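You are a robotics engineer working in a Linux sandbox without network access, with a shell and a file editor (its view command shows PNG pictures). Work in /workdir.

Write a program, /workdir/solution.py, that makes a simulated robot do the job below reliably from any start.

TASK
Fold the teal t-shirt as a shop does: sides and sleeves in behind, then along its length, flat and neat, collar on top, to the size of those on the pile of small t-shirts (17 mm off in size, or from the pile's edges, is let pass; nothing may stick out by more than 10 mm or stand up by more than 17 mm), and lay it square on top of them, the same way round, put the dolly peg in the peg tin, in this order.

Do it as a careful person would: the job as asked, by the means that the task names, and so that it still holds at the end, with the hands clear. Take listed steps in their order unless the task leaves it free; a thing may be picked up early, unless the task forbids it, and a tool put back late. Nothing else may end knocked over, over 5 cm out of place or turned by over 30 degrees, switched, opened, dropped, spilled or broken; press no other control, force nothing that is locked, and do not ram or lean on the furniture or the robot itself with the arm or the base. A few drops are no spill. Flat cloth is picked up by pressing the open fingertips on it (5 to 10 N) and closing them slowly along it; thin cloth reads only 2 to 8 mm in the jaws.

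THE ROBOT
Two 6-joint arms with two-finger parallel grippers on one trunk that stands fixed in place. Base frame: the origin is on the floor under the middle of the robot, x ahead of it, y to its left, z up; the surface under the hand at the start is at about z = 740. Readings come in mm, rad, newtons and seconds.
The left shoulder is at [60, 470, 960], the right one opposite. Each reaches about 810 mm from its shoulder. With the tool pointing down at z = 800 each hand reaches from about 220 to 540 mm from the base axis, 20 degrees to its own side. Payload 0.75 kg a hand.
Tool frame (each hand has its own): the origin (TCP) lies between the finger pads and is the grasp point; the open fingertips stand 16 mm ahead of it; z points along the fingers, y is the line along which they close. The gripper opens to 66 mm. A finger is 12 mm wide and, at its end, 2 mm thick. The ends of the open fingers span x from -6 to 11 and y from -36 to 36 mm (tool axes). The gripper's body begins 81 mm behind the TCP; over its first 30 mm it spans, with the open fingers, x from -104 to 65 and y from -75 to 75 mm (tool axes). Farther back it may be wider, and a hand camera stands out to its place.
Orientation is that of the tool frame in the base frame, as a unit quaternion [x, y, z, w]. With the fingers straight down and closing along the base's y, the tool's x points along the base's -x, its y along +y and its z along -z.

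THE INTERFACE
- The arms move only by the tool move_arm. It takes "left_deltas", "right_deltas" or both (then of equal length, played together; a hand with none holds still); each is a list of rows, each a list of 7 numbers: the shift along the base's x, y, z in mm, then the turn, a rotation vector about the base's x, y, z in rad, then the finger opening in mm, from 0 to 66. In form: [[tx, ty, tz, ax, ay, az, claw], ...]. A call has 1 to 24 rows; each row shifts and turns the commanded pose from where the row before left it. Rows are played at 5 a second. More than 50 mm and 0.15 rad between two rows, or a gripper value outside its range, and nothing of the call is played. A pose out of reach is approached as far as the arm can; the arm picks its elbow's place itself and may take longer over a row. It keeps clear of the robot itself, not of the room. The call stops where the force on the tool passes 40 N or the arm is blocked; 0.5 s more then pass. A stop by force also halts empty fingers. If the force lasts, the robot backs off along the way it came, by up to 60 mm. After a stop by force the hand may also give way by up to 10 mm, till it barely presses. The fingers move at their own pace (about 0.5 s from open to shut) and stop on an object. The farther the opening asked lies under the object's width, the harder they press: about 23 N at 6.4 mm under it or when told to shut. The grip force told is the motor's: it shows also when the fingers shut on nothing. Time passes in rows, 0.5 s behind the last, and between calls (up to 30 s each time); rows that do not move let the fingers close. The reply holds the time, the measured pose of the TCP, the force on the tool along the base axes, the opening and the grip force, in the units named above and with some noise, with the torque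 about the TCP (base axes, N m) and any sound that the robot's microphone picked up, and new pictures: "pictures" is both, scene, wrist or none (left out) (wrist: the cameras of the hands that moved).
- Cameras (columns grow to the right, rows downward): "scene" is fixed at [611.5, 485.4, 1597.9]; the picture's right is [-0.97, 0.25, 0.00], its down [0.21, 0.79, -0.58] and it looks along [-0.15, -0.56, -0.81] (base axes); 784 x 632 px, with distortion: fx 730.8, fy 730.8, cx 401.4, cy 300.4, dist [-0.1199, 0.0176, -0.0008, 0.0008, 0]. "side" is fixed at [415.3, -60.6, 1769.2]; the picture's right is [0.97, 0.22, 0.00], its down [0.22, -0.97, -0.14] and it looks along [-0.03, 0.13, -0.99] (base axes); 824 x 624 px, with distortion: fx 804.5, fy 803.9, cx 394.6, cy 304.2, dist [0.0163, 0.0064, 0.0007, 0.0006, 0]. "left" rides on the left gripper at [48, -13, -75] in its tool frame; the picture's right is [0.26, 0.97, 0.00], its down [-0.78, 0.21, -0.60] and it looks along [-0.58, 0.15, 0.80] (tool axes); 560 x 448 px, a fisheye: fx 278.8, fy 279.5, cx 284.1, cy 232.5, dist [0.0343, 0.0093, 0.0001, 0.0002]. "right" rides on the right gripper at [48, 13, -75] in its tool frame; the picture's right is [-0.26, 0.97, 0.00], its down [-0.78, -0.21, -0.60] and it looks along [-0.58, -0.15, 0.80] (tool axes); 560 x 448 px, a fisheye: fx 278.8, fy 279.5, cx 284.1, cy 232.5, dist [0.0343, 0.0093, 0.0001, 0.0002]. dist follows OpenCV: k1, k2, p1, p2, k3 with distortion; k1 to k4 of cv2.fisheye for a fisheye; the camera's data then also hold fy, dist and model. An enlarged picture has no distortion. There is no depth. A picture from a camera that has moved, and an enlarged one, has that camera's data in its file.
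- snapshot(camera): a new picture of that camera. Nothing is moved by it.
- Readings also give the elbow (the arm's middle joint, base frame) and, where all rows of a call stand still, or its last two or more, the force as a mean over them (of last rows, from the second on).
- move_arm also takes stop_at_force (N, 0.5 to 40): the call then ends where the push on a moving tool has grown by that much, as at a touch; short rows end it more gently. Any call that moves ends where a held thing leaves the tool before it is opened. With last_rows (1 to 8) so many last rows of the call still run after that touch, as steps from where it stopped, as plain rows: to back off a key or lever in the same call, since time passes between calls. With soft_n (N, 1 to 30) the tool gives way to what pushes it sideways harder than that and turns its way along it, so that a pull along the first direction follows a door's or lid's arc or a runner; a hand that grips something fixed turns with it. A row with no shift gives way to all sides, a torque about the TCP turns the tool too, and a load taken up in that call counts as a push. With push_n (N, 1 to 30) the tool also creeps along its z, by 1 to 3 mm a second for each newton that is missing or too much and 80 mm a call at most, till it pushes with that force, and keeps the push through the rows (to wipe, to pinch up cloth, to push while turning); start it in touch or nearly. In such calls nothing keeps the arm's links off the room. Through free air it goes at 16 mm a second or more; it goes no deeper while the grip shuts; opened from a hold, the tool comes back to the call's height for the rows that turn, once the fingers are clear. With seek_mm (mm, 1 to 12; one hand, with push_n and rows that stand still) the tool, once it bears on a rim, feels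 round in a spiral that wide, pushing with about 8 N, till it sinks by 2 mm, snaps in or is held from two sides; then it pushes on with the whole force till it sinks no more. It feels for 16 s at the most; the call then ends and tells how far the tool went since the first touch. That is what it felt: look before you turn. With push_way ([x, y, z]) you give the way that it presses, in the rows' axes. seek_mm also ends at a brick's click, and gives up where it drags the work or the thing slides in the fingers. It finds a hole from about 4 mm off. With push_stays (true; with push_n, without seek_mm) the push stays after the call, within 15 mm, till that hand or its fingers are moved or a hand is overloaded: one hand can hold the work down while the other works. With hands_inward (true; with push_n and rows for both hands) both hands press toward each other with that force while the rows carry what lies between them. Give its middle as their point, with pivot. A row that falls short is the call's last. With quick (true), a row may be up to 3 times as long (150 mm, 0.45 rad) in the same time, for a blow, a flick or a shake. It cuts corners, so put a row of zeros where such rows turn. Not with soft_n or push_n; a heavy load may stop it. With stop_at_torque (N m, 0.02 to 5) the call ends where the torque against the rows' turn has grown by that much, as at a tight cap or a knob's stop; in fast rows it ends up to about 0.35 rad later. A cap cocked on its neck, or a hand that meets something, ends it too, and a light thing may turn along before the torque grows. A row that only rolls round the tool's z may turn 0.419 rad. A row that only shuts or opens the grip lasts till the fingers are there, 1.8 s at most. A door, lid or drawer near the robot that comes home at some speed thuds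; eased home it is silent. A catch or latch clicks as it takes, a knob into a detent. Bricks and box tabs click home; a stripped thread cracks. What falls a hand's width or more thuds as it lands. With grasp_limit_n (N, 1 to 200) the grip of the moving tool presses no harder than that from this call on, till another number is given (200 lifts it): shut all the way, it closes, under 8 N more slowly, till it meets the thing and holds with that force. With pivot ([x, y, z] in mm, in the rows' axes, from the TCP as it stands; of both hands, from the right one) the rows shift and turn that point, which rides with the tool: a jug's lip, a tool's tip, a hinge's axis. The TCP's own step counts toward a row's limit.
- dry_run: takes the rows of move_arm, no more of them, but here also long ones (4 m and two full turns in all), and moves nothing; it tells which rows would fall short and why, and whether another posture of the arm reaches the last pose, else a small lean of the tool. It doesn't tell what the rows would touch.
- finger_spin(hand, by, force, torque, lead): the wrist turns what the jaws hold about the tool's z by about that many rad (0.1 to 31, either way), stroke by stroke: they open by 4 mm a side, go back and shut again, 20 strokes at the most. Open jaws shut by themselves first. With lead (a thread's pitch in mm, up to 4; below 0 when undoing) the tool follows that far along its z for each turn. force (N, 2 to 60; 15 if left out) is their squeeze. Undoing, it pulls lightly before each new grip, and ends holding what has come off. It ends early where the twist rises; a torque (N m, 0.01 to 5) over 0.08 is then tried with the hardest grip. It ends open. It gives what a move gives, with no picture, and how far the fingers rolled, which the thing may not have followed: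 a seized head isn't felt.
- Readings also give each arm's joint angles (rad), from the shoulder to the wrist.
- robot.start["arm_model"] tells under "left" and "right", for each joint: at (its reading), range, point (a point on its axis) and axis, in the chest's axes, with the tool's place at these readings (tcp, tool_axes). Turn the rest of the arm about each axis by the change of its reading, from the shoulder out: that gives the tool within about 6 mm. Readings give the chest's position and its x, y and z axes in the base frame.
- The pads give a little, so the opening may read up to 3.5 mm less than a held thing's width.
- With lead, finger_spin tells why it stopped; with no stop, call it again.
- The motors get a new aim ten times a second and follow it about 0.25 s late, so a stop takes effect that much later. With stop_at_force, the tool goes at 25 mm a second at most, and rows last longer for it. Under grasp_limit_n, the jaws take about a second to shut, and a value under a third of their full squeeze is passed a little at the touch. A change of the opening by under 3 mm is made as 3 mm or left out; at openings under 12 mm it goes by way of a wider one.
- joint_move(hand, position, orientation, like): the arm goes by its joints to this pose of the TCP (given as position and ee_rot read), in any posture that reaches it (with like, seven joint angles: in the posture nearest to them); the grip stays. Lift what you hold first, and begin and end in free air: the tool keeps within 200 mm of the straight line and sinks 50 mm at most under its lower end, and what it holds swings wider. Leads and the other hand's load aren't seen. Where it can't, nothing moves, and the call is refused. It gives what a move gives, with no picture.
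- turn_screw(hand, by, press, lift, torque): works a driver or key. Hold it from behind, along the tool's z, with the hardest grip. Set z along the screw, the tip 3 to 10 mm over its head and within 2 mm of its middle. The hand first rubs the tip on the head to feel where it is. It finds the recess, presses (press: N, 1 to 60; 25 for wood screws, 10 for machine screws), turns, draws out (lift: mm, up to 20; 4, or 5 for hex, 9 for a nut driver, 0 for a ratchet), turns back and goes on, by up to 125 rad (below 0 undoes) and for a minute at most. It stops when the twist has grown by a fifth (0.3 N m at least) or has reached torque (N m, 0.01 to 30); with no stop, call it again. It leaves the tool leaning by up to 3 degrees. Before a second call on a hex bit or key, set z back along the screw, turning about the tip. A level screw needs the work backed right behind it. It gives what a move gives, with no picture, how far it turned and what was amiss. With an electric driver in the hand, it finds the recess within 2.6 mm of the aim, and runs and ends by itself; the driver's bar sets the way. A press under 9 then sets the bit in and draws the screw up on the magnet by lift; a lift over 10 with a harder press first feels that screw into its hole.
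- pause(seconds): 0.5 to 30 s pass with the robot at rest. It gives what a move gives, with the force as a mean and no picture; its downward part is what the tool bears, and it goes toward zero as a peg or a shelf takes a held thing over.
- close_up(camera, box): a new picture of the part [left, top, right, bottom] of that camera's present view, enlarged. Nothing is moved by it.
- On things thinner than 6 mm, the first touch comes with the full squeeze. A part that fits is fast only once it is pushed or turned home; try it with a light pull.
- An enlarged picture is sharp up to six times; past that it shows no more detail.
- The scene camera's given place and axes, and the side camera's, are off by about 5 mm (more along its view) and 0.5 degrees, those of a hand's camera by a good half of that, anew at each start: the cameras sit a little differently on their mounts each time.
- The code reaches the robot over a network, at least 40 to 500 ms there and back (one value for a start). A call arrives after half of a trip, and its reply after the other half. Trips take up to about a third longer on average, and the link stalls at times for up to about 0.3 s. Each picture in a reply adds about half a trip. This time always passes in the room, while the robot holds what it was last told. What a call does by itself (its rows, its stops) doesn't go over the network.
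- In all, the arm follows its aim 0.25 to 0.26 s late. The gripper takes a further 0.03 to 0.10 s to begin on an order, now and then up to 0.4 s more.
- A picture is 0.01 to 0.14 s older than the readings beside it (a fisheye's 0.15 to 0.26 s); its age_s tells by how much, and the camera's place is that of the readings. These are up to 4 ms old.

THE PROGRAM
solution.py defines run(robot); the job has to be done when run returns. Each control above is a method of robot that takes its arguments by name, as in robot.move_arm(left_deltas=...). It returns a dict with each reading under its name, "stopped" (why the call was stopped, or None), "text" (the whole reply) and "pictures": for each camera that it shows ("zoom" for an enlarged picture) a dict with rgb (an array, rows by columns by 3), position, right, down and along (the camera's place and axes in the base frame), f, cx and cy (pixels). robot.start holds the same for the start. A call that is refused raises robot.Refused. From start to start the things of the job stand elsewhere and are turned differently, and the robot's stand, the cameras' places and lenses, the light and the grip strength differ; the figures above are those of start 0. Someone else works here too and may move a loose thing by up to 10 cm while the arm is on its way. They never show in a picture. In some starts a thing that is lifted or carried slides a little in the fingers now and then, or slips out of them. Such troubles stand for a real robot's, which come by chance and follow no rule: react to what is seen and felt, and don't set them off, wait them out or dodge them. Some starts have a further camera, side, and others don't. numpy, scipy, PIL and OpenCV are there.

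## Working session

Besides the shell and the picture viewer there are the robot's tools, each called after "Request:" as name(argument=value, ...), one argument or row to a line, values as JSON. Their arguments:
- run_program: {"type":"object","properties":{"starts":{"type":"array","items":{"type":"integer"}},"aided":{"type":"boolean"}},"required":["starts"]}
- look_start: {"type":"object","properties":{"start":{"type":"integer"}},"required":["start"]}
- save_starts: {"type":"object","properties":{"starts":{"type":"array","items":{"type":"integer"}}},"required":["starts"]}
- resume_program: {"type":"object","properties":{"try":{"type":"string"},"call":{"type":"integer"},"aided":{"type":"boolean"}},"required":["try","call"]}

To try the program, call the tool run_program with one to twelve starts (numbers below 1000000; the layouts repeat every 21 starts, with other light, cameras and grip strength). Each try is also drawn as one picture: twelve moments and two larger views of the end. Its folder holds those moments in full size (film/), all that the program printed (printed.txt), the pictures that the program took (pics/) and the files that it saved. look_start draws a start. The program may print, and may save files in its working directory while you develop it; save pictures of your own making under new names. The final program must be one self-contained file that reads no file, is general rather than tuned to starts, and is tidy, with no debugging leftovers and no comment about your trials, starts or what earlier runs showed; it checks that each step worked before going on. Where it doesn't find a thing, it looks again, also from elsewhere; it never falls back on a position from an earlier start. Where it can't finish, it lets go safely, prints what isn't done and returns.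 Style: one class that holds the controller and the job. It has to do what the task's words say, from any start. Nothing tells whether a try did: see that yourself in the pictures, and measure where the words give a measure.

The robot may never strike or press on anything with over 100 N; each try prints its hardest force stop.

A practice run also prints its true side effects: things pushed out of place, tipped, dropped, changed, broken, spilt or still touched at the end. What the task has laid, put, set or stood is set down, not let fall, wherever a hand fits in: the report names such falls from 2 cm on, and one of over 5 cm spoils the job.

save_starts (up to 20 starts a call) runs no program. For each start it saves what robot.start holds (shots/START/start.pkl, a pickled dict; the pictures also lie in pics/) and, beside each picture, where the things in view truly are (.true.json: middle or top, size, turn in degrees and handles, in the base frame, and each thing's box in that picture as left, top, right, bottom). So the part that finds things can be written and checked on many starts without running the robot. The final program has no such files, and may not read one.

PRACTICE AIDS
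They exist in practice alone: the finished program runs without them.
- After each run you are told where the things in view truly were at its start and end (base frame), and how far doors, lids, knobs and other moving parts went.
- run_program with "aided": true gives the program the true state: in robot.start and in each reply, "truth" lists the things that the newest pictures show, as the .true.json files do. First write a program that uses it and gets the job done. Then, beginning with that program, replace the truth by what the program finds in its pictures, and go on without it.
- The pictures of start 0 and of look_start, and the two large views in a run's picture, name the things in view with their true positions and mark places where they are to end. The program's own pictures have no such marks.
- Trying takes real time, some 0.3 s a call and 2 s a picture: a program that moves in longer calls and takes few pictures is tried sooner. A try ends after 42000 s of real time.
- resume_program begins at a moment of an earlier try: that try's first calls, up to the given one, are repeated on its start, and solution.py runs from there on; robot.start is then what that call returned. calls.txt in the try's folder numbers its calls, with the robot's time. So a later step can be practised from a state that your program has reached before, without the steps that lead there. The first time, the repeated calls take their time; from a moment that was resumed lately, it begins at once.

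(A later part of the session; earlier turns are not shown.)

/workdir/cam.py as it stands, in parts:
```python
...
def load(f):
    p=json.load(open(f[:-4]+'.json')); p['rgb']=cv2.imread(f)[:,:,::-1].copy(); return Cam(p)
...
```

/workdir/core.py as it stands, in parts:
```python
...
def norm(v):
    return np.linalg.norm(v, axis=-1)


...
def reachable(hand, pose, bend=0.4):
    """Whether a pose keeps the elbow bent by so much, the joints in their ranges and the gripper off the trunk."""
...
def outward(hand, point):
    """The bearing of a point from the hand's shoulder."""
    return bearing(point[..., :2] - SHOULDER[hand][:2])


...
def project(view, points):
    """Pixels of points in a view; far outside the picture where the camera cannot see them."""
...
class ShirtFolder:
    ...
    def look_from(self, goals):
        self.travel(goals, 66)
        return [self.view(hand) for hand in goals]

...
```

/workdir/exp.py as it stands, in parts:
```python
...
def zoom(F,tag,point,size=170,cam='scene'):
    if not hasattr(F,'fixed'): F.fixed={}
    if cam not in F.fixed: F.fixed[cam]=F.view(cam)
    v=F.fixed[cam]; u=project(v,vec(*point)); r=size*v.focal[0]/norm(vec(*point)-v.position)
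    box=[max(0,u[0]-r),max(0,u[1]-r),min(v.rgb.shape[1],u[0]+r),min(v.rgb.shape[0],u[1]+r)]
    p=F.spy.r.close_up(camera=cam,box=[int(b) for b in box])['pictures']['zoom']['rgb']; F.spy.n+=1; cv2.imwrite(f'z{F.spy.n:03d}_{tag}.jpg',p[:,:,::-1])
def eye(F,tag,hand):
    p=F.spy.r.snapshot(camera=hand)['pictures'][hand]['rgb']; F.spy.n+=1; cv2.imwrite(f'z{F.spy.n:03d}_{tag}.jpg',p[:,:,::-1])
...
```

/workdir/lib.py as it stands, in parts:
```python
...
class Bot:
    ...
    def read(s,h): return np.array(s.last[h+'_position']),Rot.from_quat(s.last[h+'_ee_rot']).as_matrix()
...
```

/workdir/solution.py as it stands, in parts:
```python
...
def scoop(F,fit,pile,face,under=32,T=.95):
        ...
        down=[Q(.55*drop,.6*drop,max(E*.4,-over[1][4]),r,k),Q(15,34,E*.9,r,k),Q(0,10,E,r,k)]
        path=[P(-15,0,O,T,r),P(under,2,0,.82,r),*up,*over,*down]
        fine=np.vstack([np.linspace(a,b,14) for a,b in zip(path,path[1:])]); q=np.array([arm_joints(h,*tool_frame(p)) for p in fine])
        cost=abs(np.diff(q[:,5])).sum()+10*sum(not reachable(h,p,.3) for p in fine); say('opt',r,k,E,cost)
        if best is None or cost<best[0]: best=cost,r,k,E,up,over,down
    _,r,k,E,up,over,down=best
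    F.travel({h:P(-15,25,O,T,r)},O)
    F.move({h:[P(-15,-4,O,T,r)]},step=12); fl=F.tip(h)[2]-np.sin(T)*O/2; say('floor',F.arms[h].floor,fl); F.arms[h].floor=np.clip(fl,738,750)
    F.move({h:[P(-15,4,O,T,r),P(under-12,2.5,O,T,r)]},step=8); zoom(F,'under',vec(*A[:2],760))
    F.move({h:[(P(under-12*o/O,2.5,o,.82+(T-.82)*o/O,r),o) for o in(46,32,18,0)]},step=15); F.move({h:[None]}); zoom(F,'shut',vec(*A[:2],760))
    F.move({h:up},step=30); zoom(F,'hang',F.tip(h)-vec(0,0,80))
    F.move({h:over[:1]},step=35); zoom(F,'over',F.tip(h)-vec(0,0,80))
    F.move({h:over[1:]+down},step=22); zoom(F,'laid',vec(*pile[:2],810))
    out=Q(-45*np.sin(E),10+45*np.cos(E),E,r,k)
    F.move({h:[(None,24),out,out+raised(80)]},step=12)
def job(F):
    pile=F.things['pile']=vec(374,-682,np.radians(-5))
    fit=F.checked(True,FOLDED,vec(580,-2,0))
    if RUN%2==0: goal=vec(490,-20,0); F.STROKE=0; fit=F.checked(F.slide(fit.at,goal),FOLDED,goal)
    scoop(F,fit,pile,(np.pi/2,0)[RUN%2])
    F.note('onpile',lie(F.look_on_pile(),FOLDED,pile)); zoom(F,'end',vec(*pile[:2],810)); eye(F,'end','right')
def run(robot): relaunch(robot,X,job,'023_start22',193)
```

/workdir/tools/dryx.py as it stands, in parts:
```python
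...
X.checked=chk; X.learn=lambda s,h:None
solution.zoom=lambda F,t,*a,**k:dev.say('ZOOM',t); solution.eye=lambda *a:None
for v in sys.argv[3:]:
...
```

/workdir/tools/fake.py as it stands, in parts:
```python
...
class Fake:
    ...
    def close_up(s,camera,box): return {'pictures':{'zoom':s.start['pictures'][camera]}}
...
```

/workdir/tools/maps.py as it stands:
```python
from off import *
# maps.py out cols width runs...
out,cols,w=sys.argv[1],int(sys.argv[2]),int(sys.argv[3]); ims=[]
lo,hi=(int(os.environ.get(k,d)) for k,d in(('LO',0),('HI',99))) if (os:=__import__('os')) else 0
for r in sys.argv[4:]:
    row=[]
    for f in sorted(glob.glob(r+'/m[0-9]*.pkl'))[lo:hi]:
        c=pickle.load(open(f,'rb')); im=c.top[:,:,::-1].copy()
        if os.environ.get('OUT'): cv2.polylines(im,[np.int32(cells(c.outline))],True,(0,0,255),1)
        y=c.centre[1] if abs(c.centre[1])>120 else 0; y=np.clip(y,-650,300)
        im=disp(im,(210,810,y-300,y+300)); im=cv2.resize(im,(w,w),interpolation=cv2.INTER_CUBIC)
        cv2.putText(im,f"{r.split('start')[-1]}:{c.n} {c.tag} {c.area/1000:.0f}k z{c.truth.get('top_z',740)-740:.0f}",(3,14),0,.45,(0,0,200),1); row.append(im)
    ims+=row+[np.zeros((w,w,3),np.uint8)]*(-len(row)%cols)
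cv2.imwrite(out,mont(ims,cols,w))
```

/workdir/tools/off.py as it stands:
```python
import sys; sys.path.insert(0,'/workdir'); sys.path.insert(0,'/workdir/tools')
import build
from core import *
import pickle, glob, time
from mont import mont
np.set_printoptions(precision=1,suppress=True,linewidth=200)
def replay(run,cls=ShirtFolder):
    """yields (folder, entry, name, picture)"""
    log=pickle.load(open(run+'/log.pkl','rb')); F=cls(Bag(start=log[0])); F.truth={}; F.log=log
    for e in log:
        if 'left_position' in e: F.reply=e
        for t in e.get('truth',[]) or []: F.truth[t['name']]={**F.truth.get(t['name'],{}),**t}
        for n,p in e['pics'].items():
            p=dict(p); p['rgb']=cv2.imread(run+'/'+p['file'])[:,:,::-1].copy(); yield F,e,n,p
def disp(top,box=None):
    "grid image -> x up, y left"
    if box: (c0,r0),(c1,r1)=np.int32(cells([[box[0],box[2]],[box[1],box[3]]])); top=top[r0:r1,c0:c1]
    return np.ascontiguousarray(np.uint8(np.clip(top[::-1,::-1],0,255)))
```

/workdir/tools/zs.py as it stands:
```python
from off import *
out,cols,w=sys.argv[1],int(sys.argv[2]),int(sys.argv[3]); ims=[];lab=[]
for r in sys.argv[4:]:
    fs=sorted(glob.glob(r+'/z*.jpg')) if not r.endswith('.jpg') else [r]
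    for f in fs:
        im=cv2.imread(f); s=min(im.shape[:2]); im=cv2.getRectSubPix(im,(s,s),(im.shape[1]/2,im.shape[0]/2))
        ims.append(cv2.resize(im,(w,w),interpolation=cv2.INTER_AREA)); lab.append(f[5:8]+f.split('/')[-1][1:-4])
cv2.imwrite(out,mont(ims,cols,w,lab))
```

View /workdir/a.png

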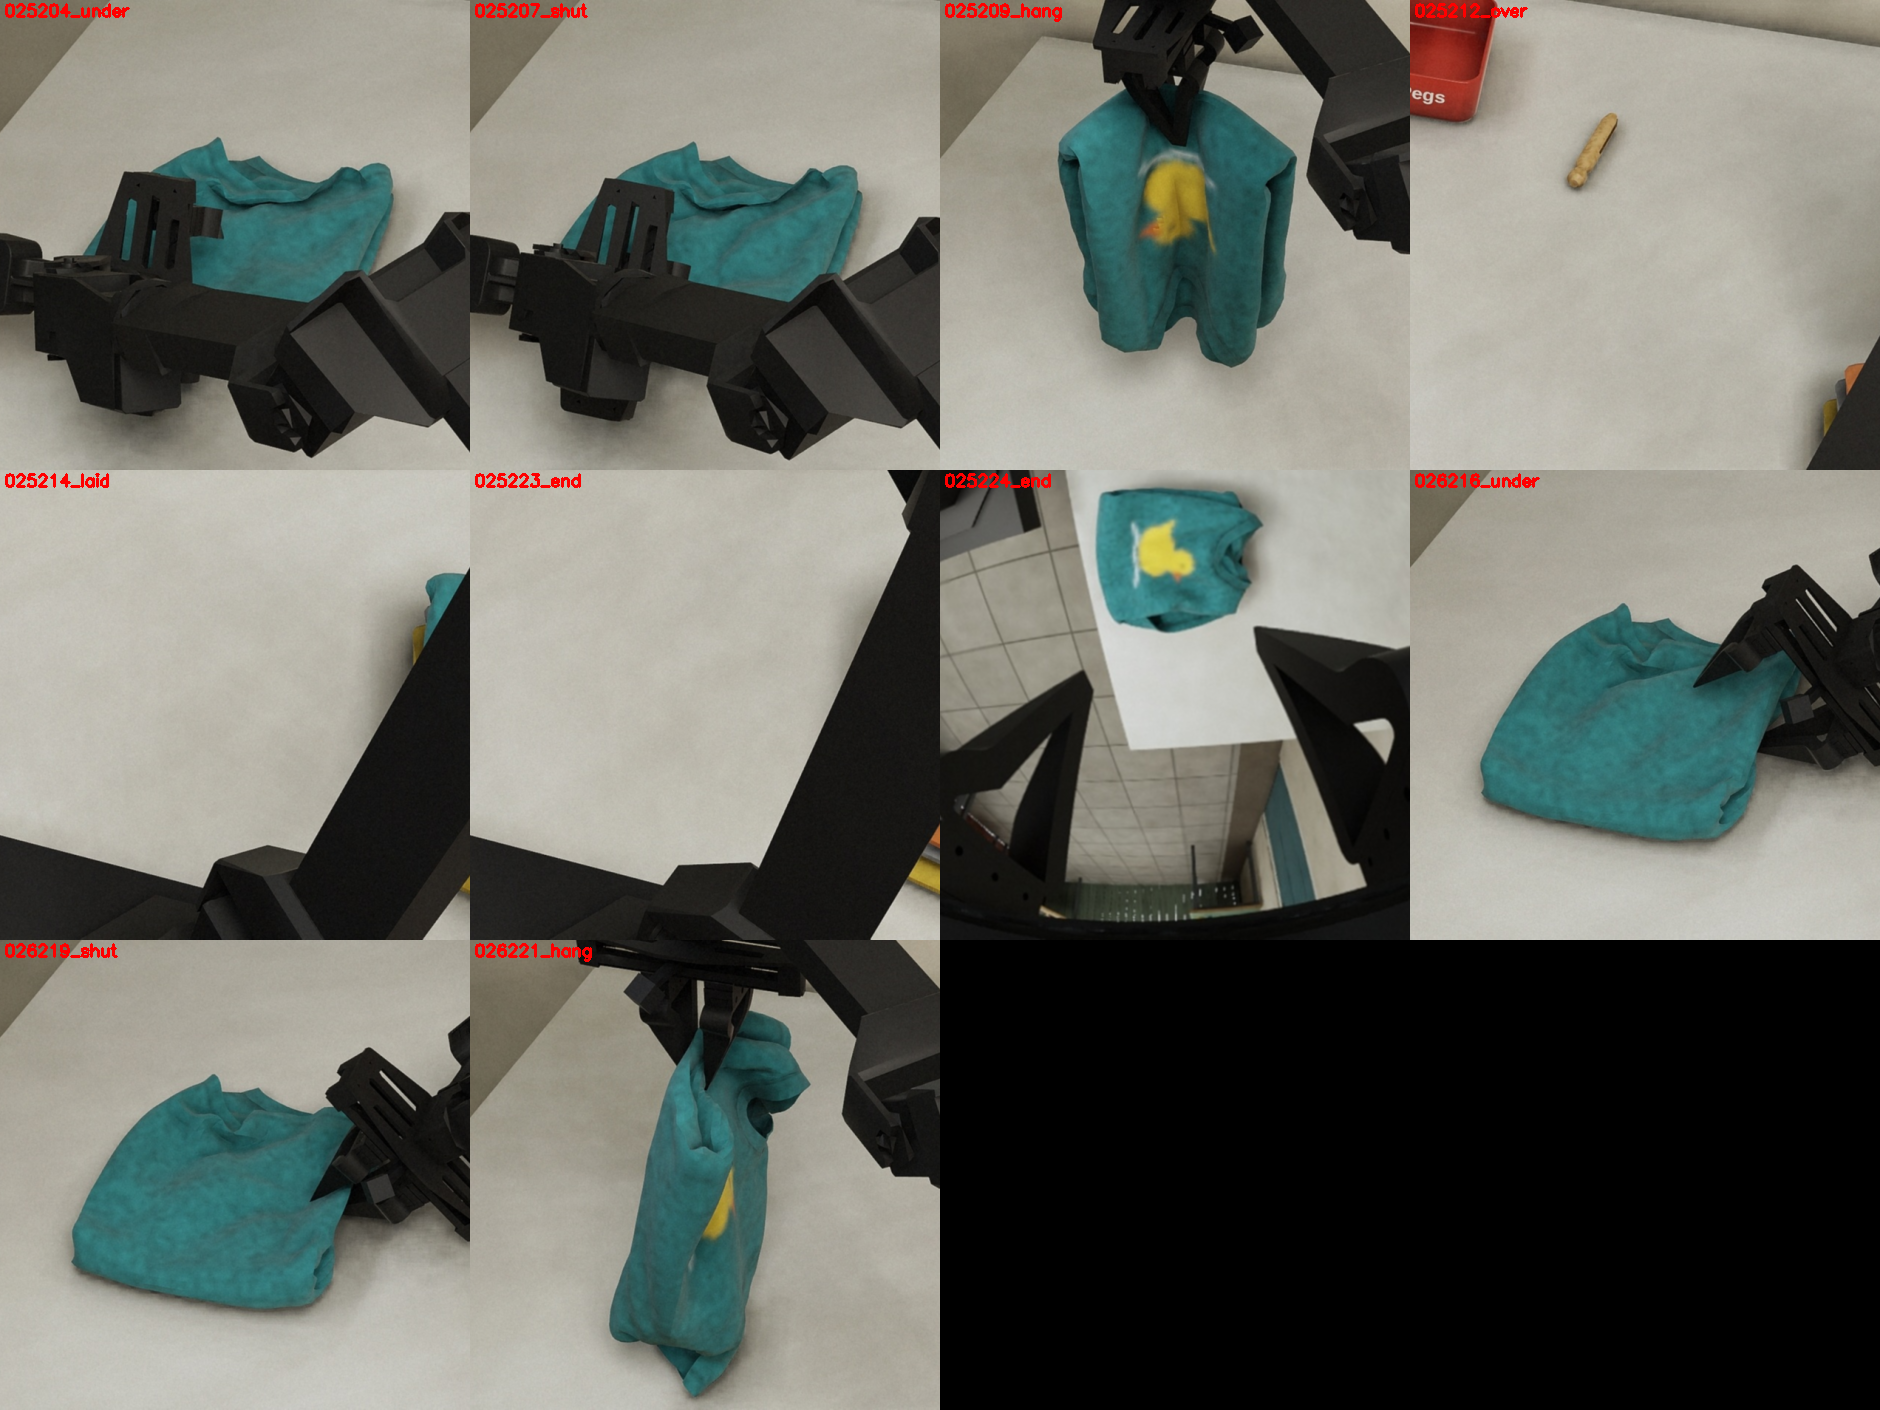

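```bash
cd /workdir && python - <<'EOF'
s=open('exp.py').read()
s=s.replace("    p=F.spy.r.close_up(camera=cam,box","    if box[2]-box[0]<r or box[3]-box[1]<r: return\n    p=F.spy.r.close_up(camera=cam,box")
s+='''
def inspect(F,tag,point,hand='right',size=150):
    """enlarged views from above and from two sides"""
    point=vec(*point); o=outward(hand,point)
    for aside,tilt,d in((0,.0,300),(1.3,1.0,230),(-1.3,1.0,230)):
        for a,t in sorted(product(aside*np.linspace(1,0,6),tilt+np.linspace(-.3,.6,7)),key=lambda c:abs(c[0]-aside)+2*abs(c[1]-tilt)):
            p=vec(*(point+d*vec(*(-np.sin(t)*way(o+a)),np.cos(t))),o+a,t-.25,0)
            if reachable(hand,p,.5): break
        else: continue
        v=F.look_from({hand:p})[0]; u=project(v,point); r=size*v.focal[0]/norm(point-v.position)
        box=np.clip([u[0]-r,u[1]-r,u[0]+r,u[1]+r],0,[560,448,560,448])
        im=F.spy.r.close_up(camera=hand,box=[int(b) for b in box])['pictures']['zoom']['rgb']; F.spy.n+=1; cv2.imwrite(f'z{F.spy.n:03d}_{tag}.jpg',im[::-1,::-1,::-1])
'''
open('exp.py','w').write(s)
s=open('solution.py').read()
s=s.replace("zoom(F,'end',vec(*pile[:2],810)); eye(F,'end','right')","inspect(F,'end',vec(*pile[:2],810))").replace("; zoom(F,'over',F.tip(h)-vec(0,0,80))","").replace("; zoom(F,'laid',vec(*pile[:2],810))","").replace("; zoom(F,'under',vec(*A[:2],760))","").replace("; zoom(F,'shut',vec(*A[:2],760))","")
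open('solution.py','w').write(s)
EOF
sed -i 's/solution.eye=lambda \*a:None/solution.eye=solution.inspect=lambda *a:None/' tools/dryx.py; python tools/dryx.py 023_start22 193 28 2>&1 | cut -c1-200 | tail; sed -i 's/RUN%2==0/RUN%2==1/; s/(np.pi\/2,0)\[RUN%2\]/(0,np.pi\/2)[RUN%2]/' solution.py; tail -7 solution.py
```

```text
def job(F):
    pile=F.things['pile']=vec(374,-682,np.radians(-5))
    fit=F.checked(True,FOLDED,vec(580,-2,0))
    if RUN%2==1: goal=vec(490,-20,0); F.STROKE=0; fit=F.checked(F.slide(fit.at,goal),FOLDED,goal)
    scoop(F,fit,pile,(0,np.pi/2)[RUN%2])
    F.note('onpile',lie(F.look_on_pile(),FOLDED,pile)); inspect(F,'end',vec(*pile[:2],810))
def run(robot): relaunch(robot,X,job,'023_start22',193)
```

Request:
resume_program(
  try="023_start22",
  call=193,
  aided=true,
)

```text
start 22: the program ran to its end; ended at 433 s after 45 calls; force stops 0; side effects: none; picture: runs/027_start22/film.png
truly, at the start (base frame, mm): teal t-shirt middle [397.0, -360.0, 766.0], its own corners (two of the hem, then the upper outer ends) [[414.0, -366.0, 741.0], [379.0, -309.0, 741.0], [357.0, -274.0, 745.0], [464.0, -432.0, 741.0]], the middle of its top edge [394.0, -245.0, 741.0], 24% lying open; dolly peg middle [321.0, -199.0, 747.0], turned -173.0 degrees; peg tin top [542.0, -46.0, 744.0], turned -109.0 degrees; peg tin middle [542.0, -46.0, 765.0], turned -109.0 degrees; folded orange t-shirt middle [374.0, -682.0, 792.0], turned -95.0 degrees; folded grey t-shirt middle [385.0, -688.0, 771.0], turned -94.0 degrees; folded yellow t-shirt middle [379.0, -684.0, 750.0], turned -96.0 degrees
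truly, at the end (base frame, mm): teal t-shirt middle [363.0, -679.0, 819.0], its own corners (two of the hem, then the upper outer ends) [[463.0, -658.0, 813.0], [457.0, -727.0, 804.0], [412.0, -629.0, 803.0], [338.0, -716.0, 827.0]], the middle of its top edge [455.0, -678.0, 804.0], 23% lying open; dolly peg middle [718.0, -417.0, 747.0], turned -104.0 degrees; peg tin top [802.0, -258.0, 744.0], turned -90.0 degrees; folded orange t-shirt middle [375.0, -682.0, 792.0], turned -95.0 degrees; folded grey t-shirt middle [385.0, -688.0, 771.0], turned -94.0 degrees; folded yellow t-shirt middle [379.0, -684.0, 750.0], turned -97.0 degrees
```

```bash
cd /workdir; for r in 027; do grep -a "==\|FIT" runs/${r}_start22/out.txt | cut -c1-220 | tail -2; done; rm -f a.png b.png && python tools/zs.py a.png 4 470 runs/027_start22; python tools/maps.py b.png 3 500 runs/025_start22 runs/027_start22
```

```text
==  onpile n=229 area=32260 hid=0.00 duck=1264 [[463.0, -658.0, 813.0], [457.0, -727.0, 804.0], [412.0, -629.0, 803.0], [338.0, -716.0, 827.0]] [455.0, -678.0, 804.0] 0.23 845.0
FIT onpile [ 371.4 -683. ] -6 0.863 [-103.1  -88.9] [97.5 92.4]
```

View /workdir/a.png

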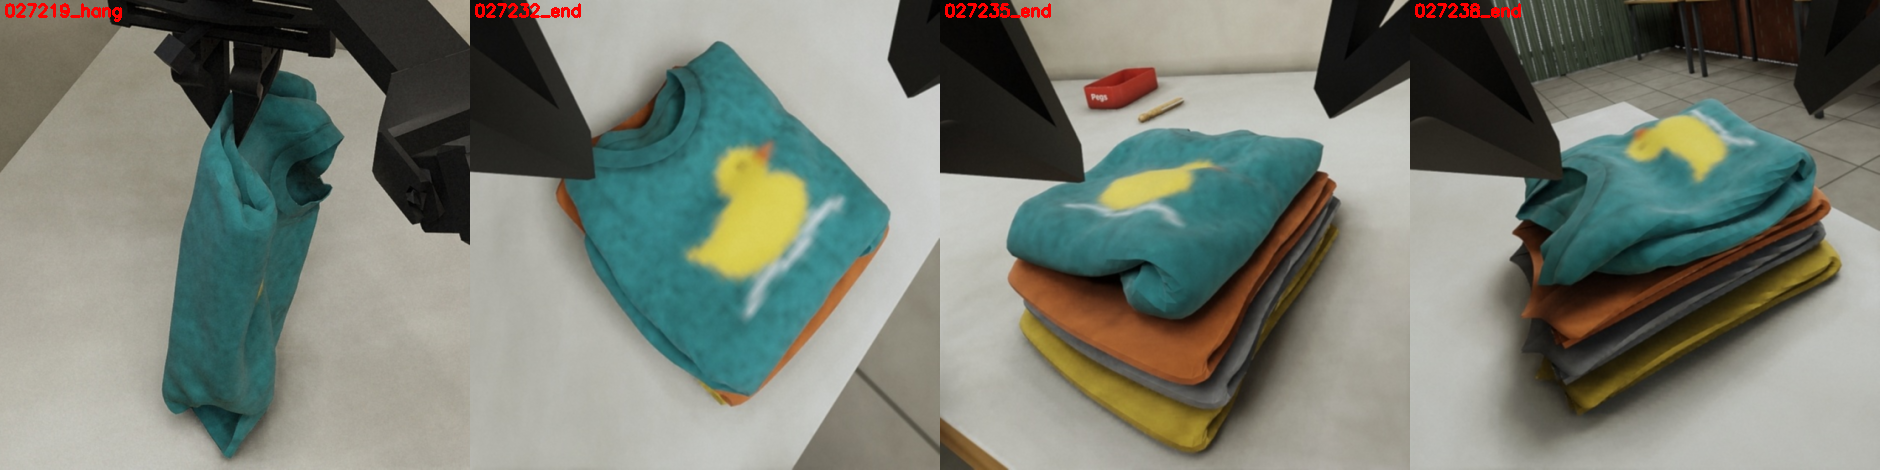

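View /workdir/b.png

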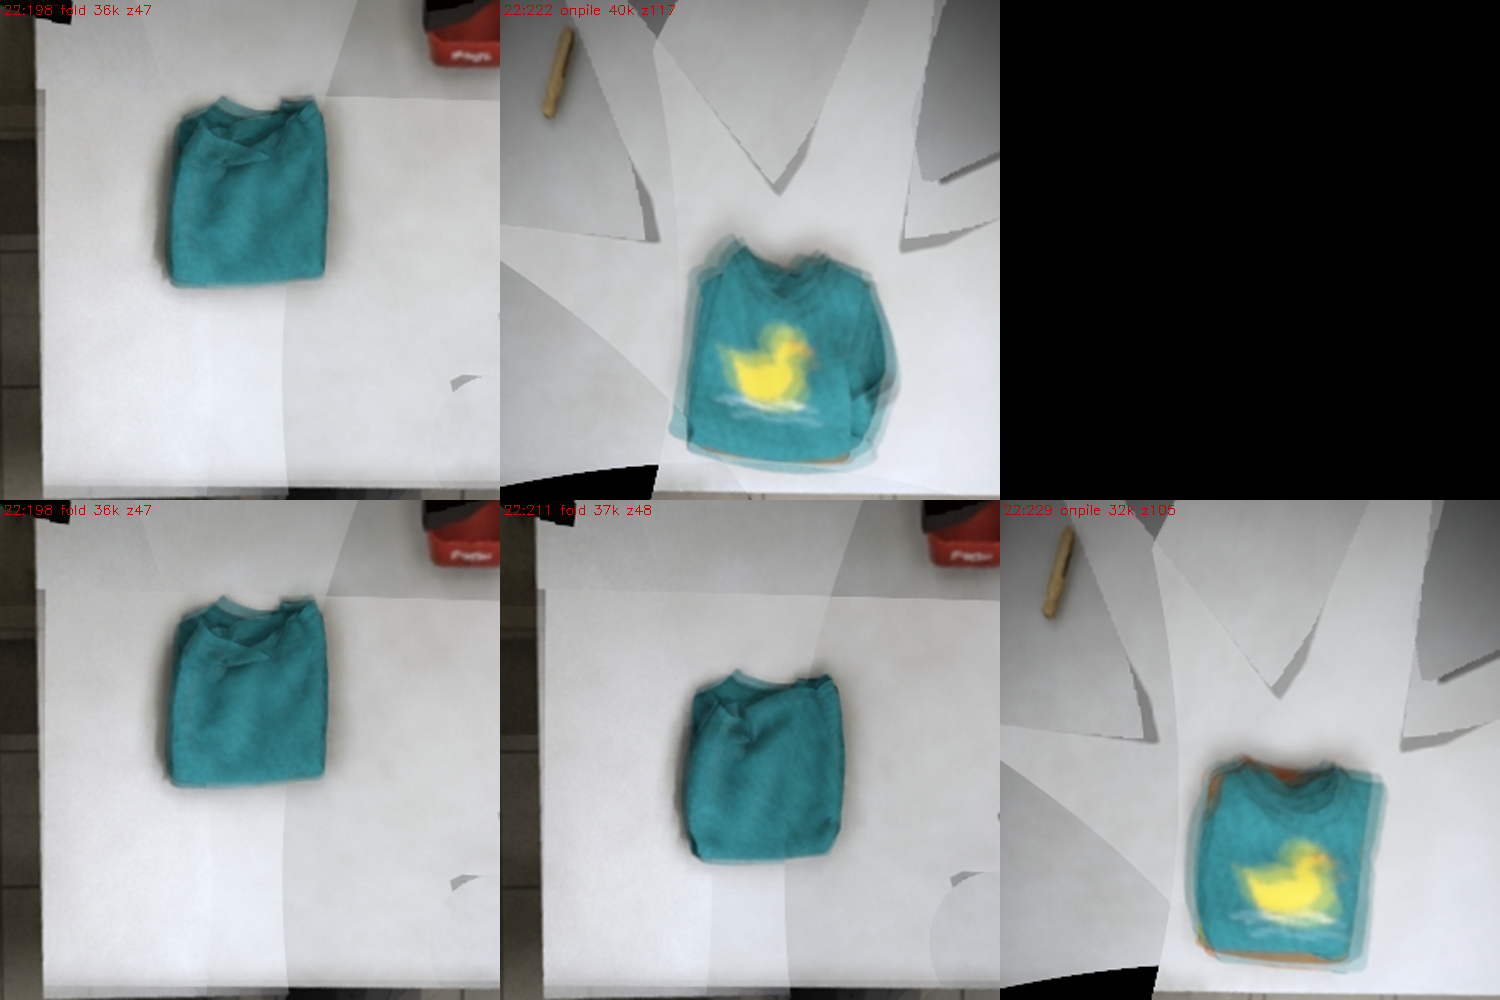

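```bash
cd /workdir && python - <<'EOF'
import pickle
log=pickle.load(open('runs/027_start22/log.pkl','rb'))
T={}
for e in log:
    for t in e.get('truth',[]) or []: T[t['name']]=t
for k in ('teal t-shirt','folded orange t-shirt'): print(T[k])
EOF
LO=0 HI=6 python tools/maps.py b.png 6 310 runs/015_start21 runs/015_start22 runs/015_start23 runs/015_start24 runs/015_start25 runs/015_start26; LO=0 HI=6 python tools/maps.py a.png 6 310 runs/015_start28 runs/015_start29 runs/015_start30 runs/015_start32 runs/015_start33 runs/015_start38
```

```text
{'name': 'teal t-shirt', 'centre': [363.0, -679.0, 819.0], 'corners': [[459.0, -773.0, 818.0], [468.0, -617.0, 816.0], [277.0, -604.0, 818.0], [274.0, -750.0, 831.0]], 'top_z': 845.0, 'own_corners': [[463.0, -658.0, 813.0], [457.0, -727.0, 804.0], [412.0, -629.0, 803.0], [338.0, -716.0, 827.0]], 'lies_open': 0.23, 'neck': [455.0, -678.0, 804.0]}
{'name': 'folded orange t-shirt', 'centre': [375.0, -682.0, 792.0], 'size': [189.0, 229.0, 21.0], 'yaw': -95.0, 'tilt': 0, 'foot_top_z': [782.0, 802.0]}
```

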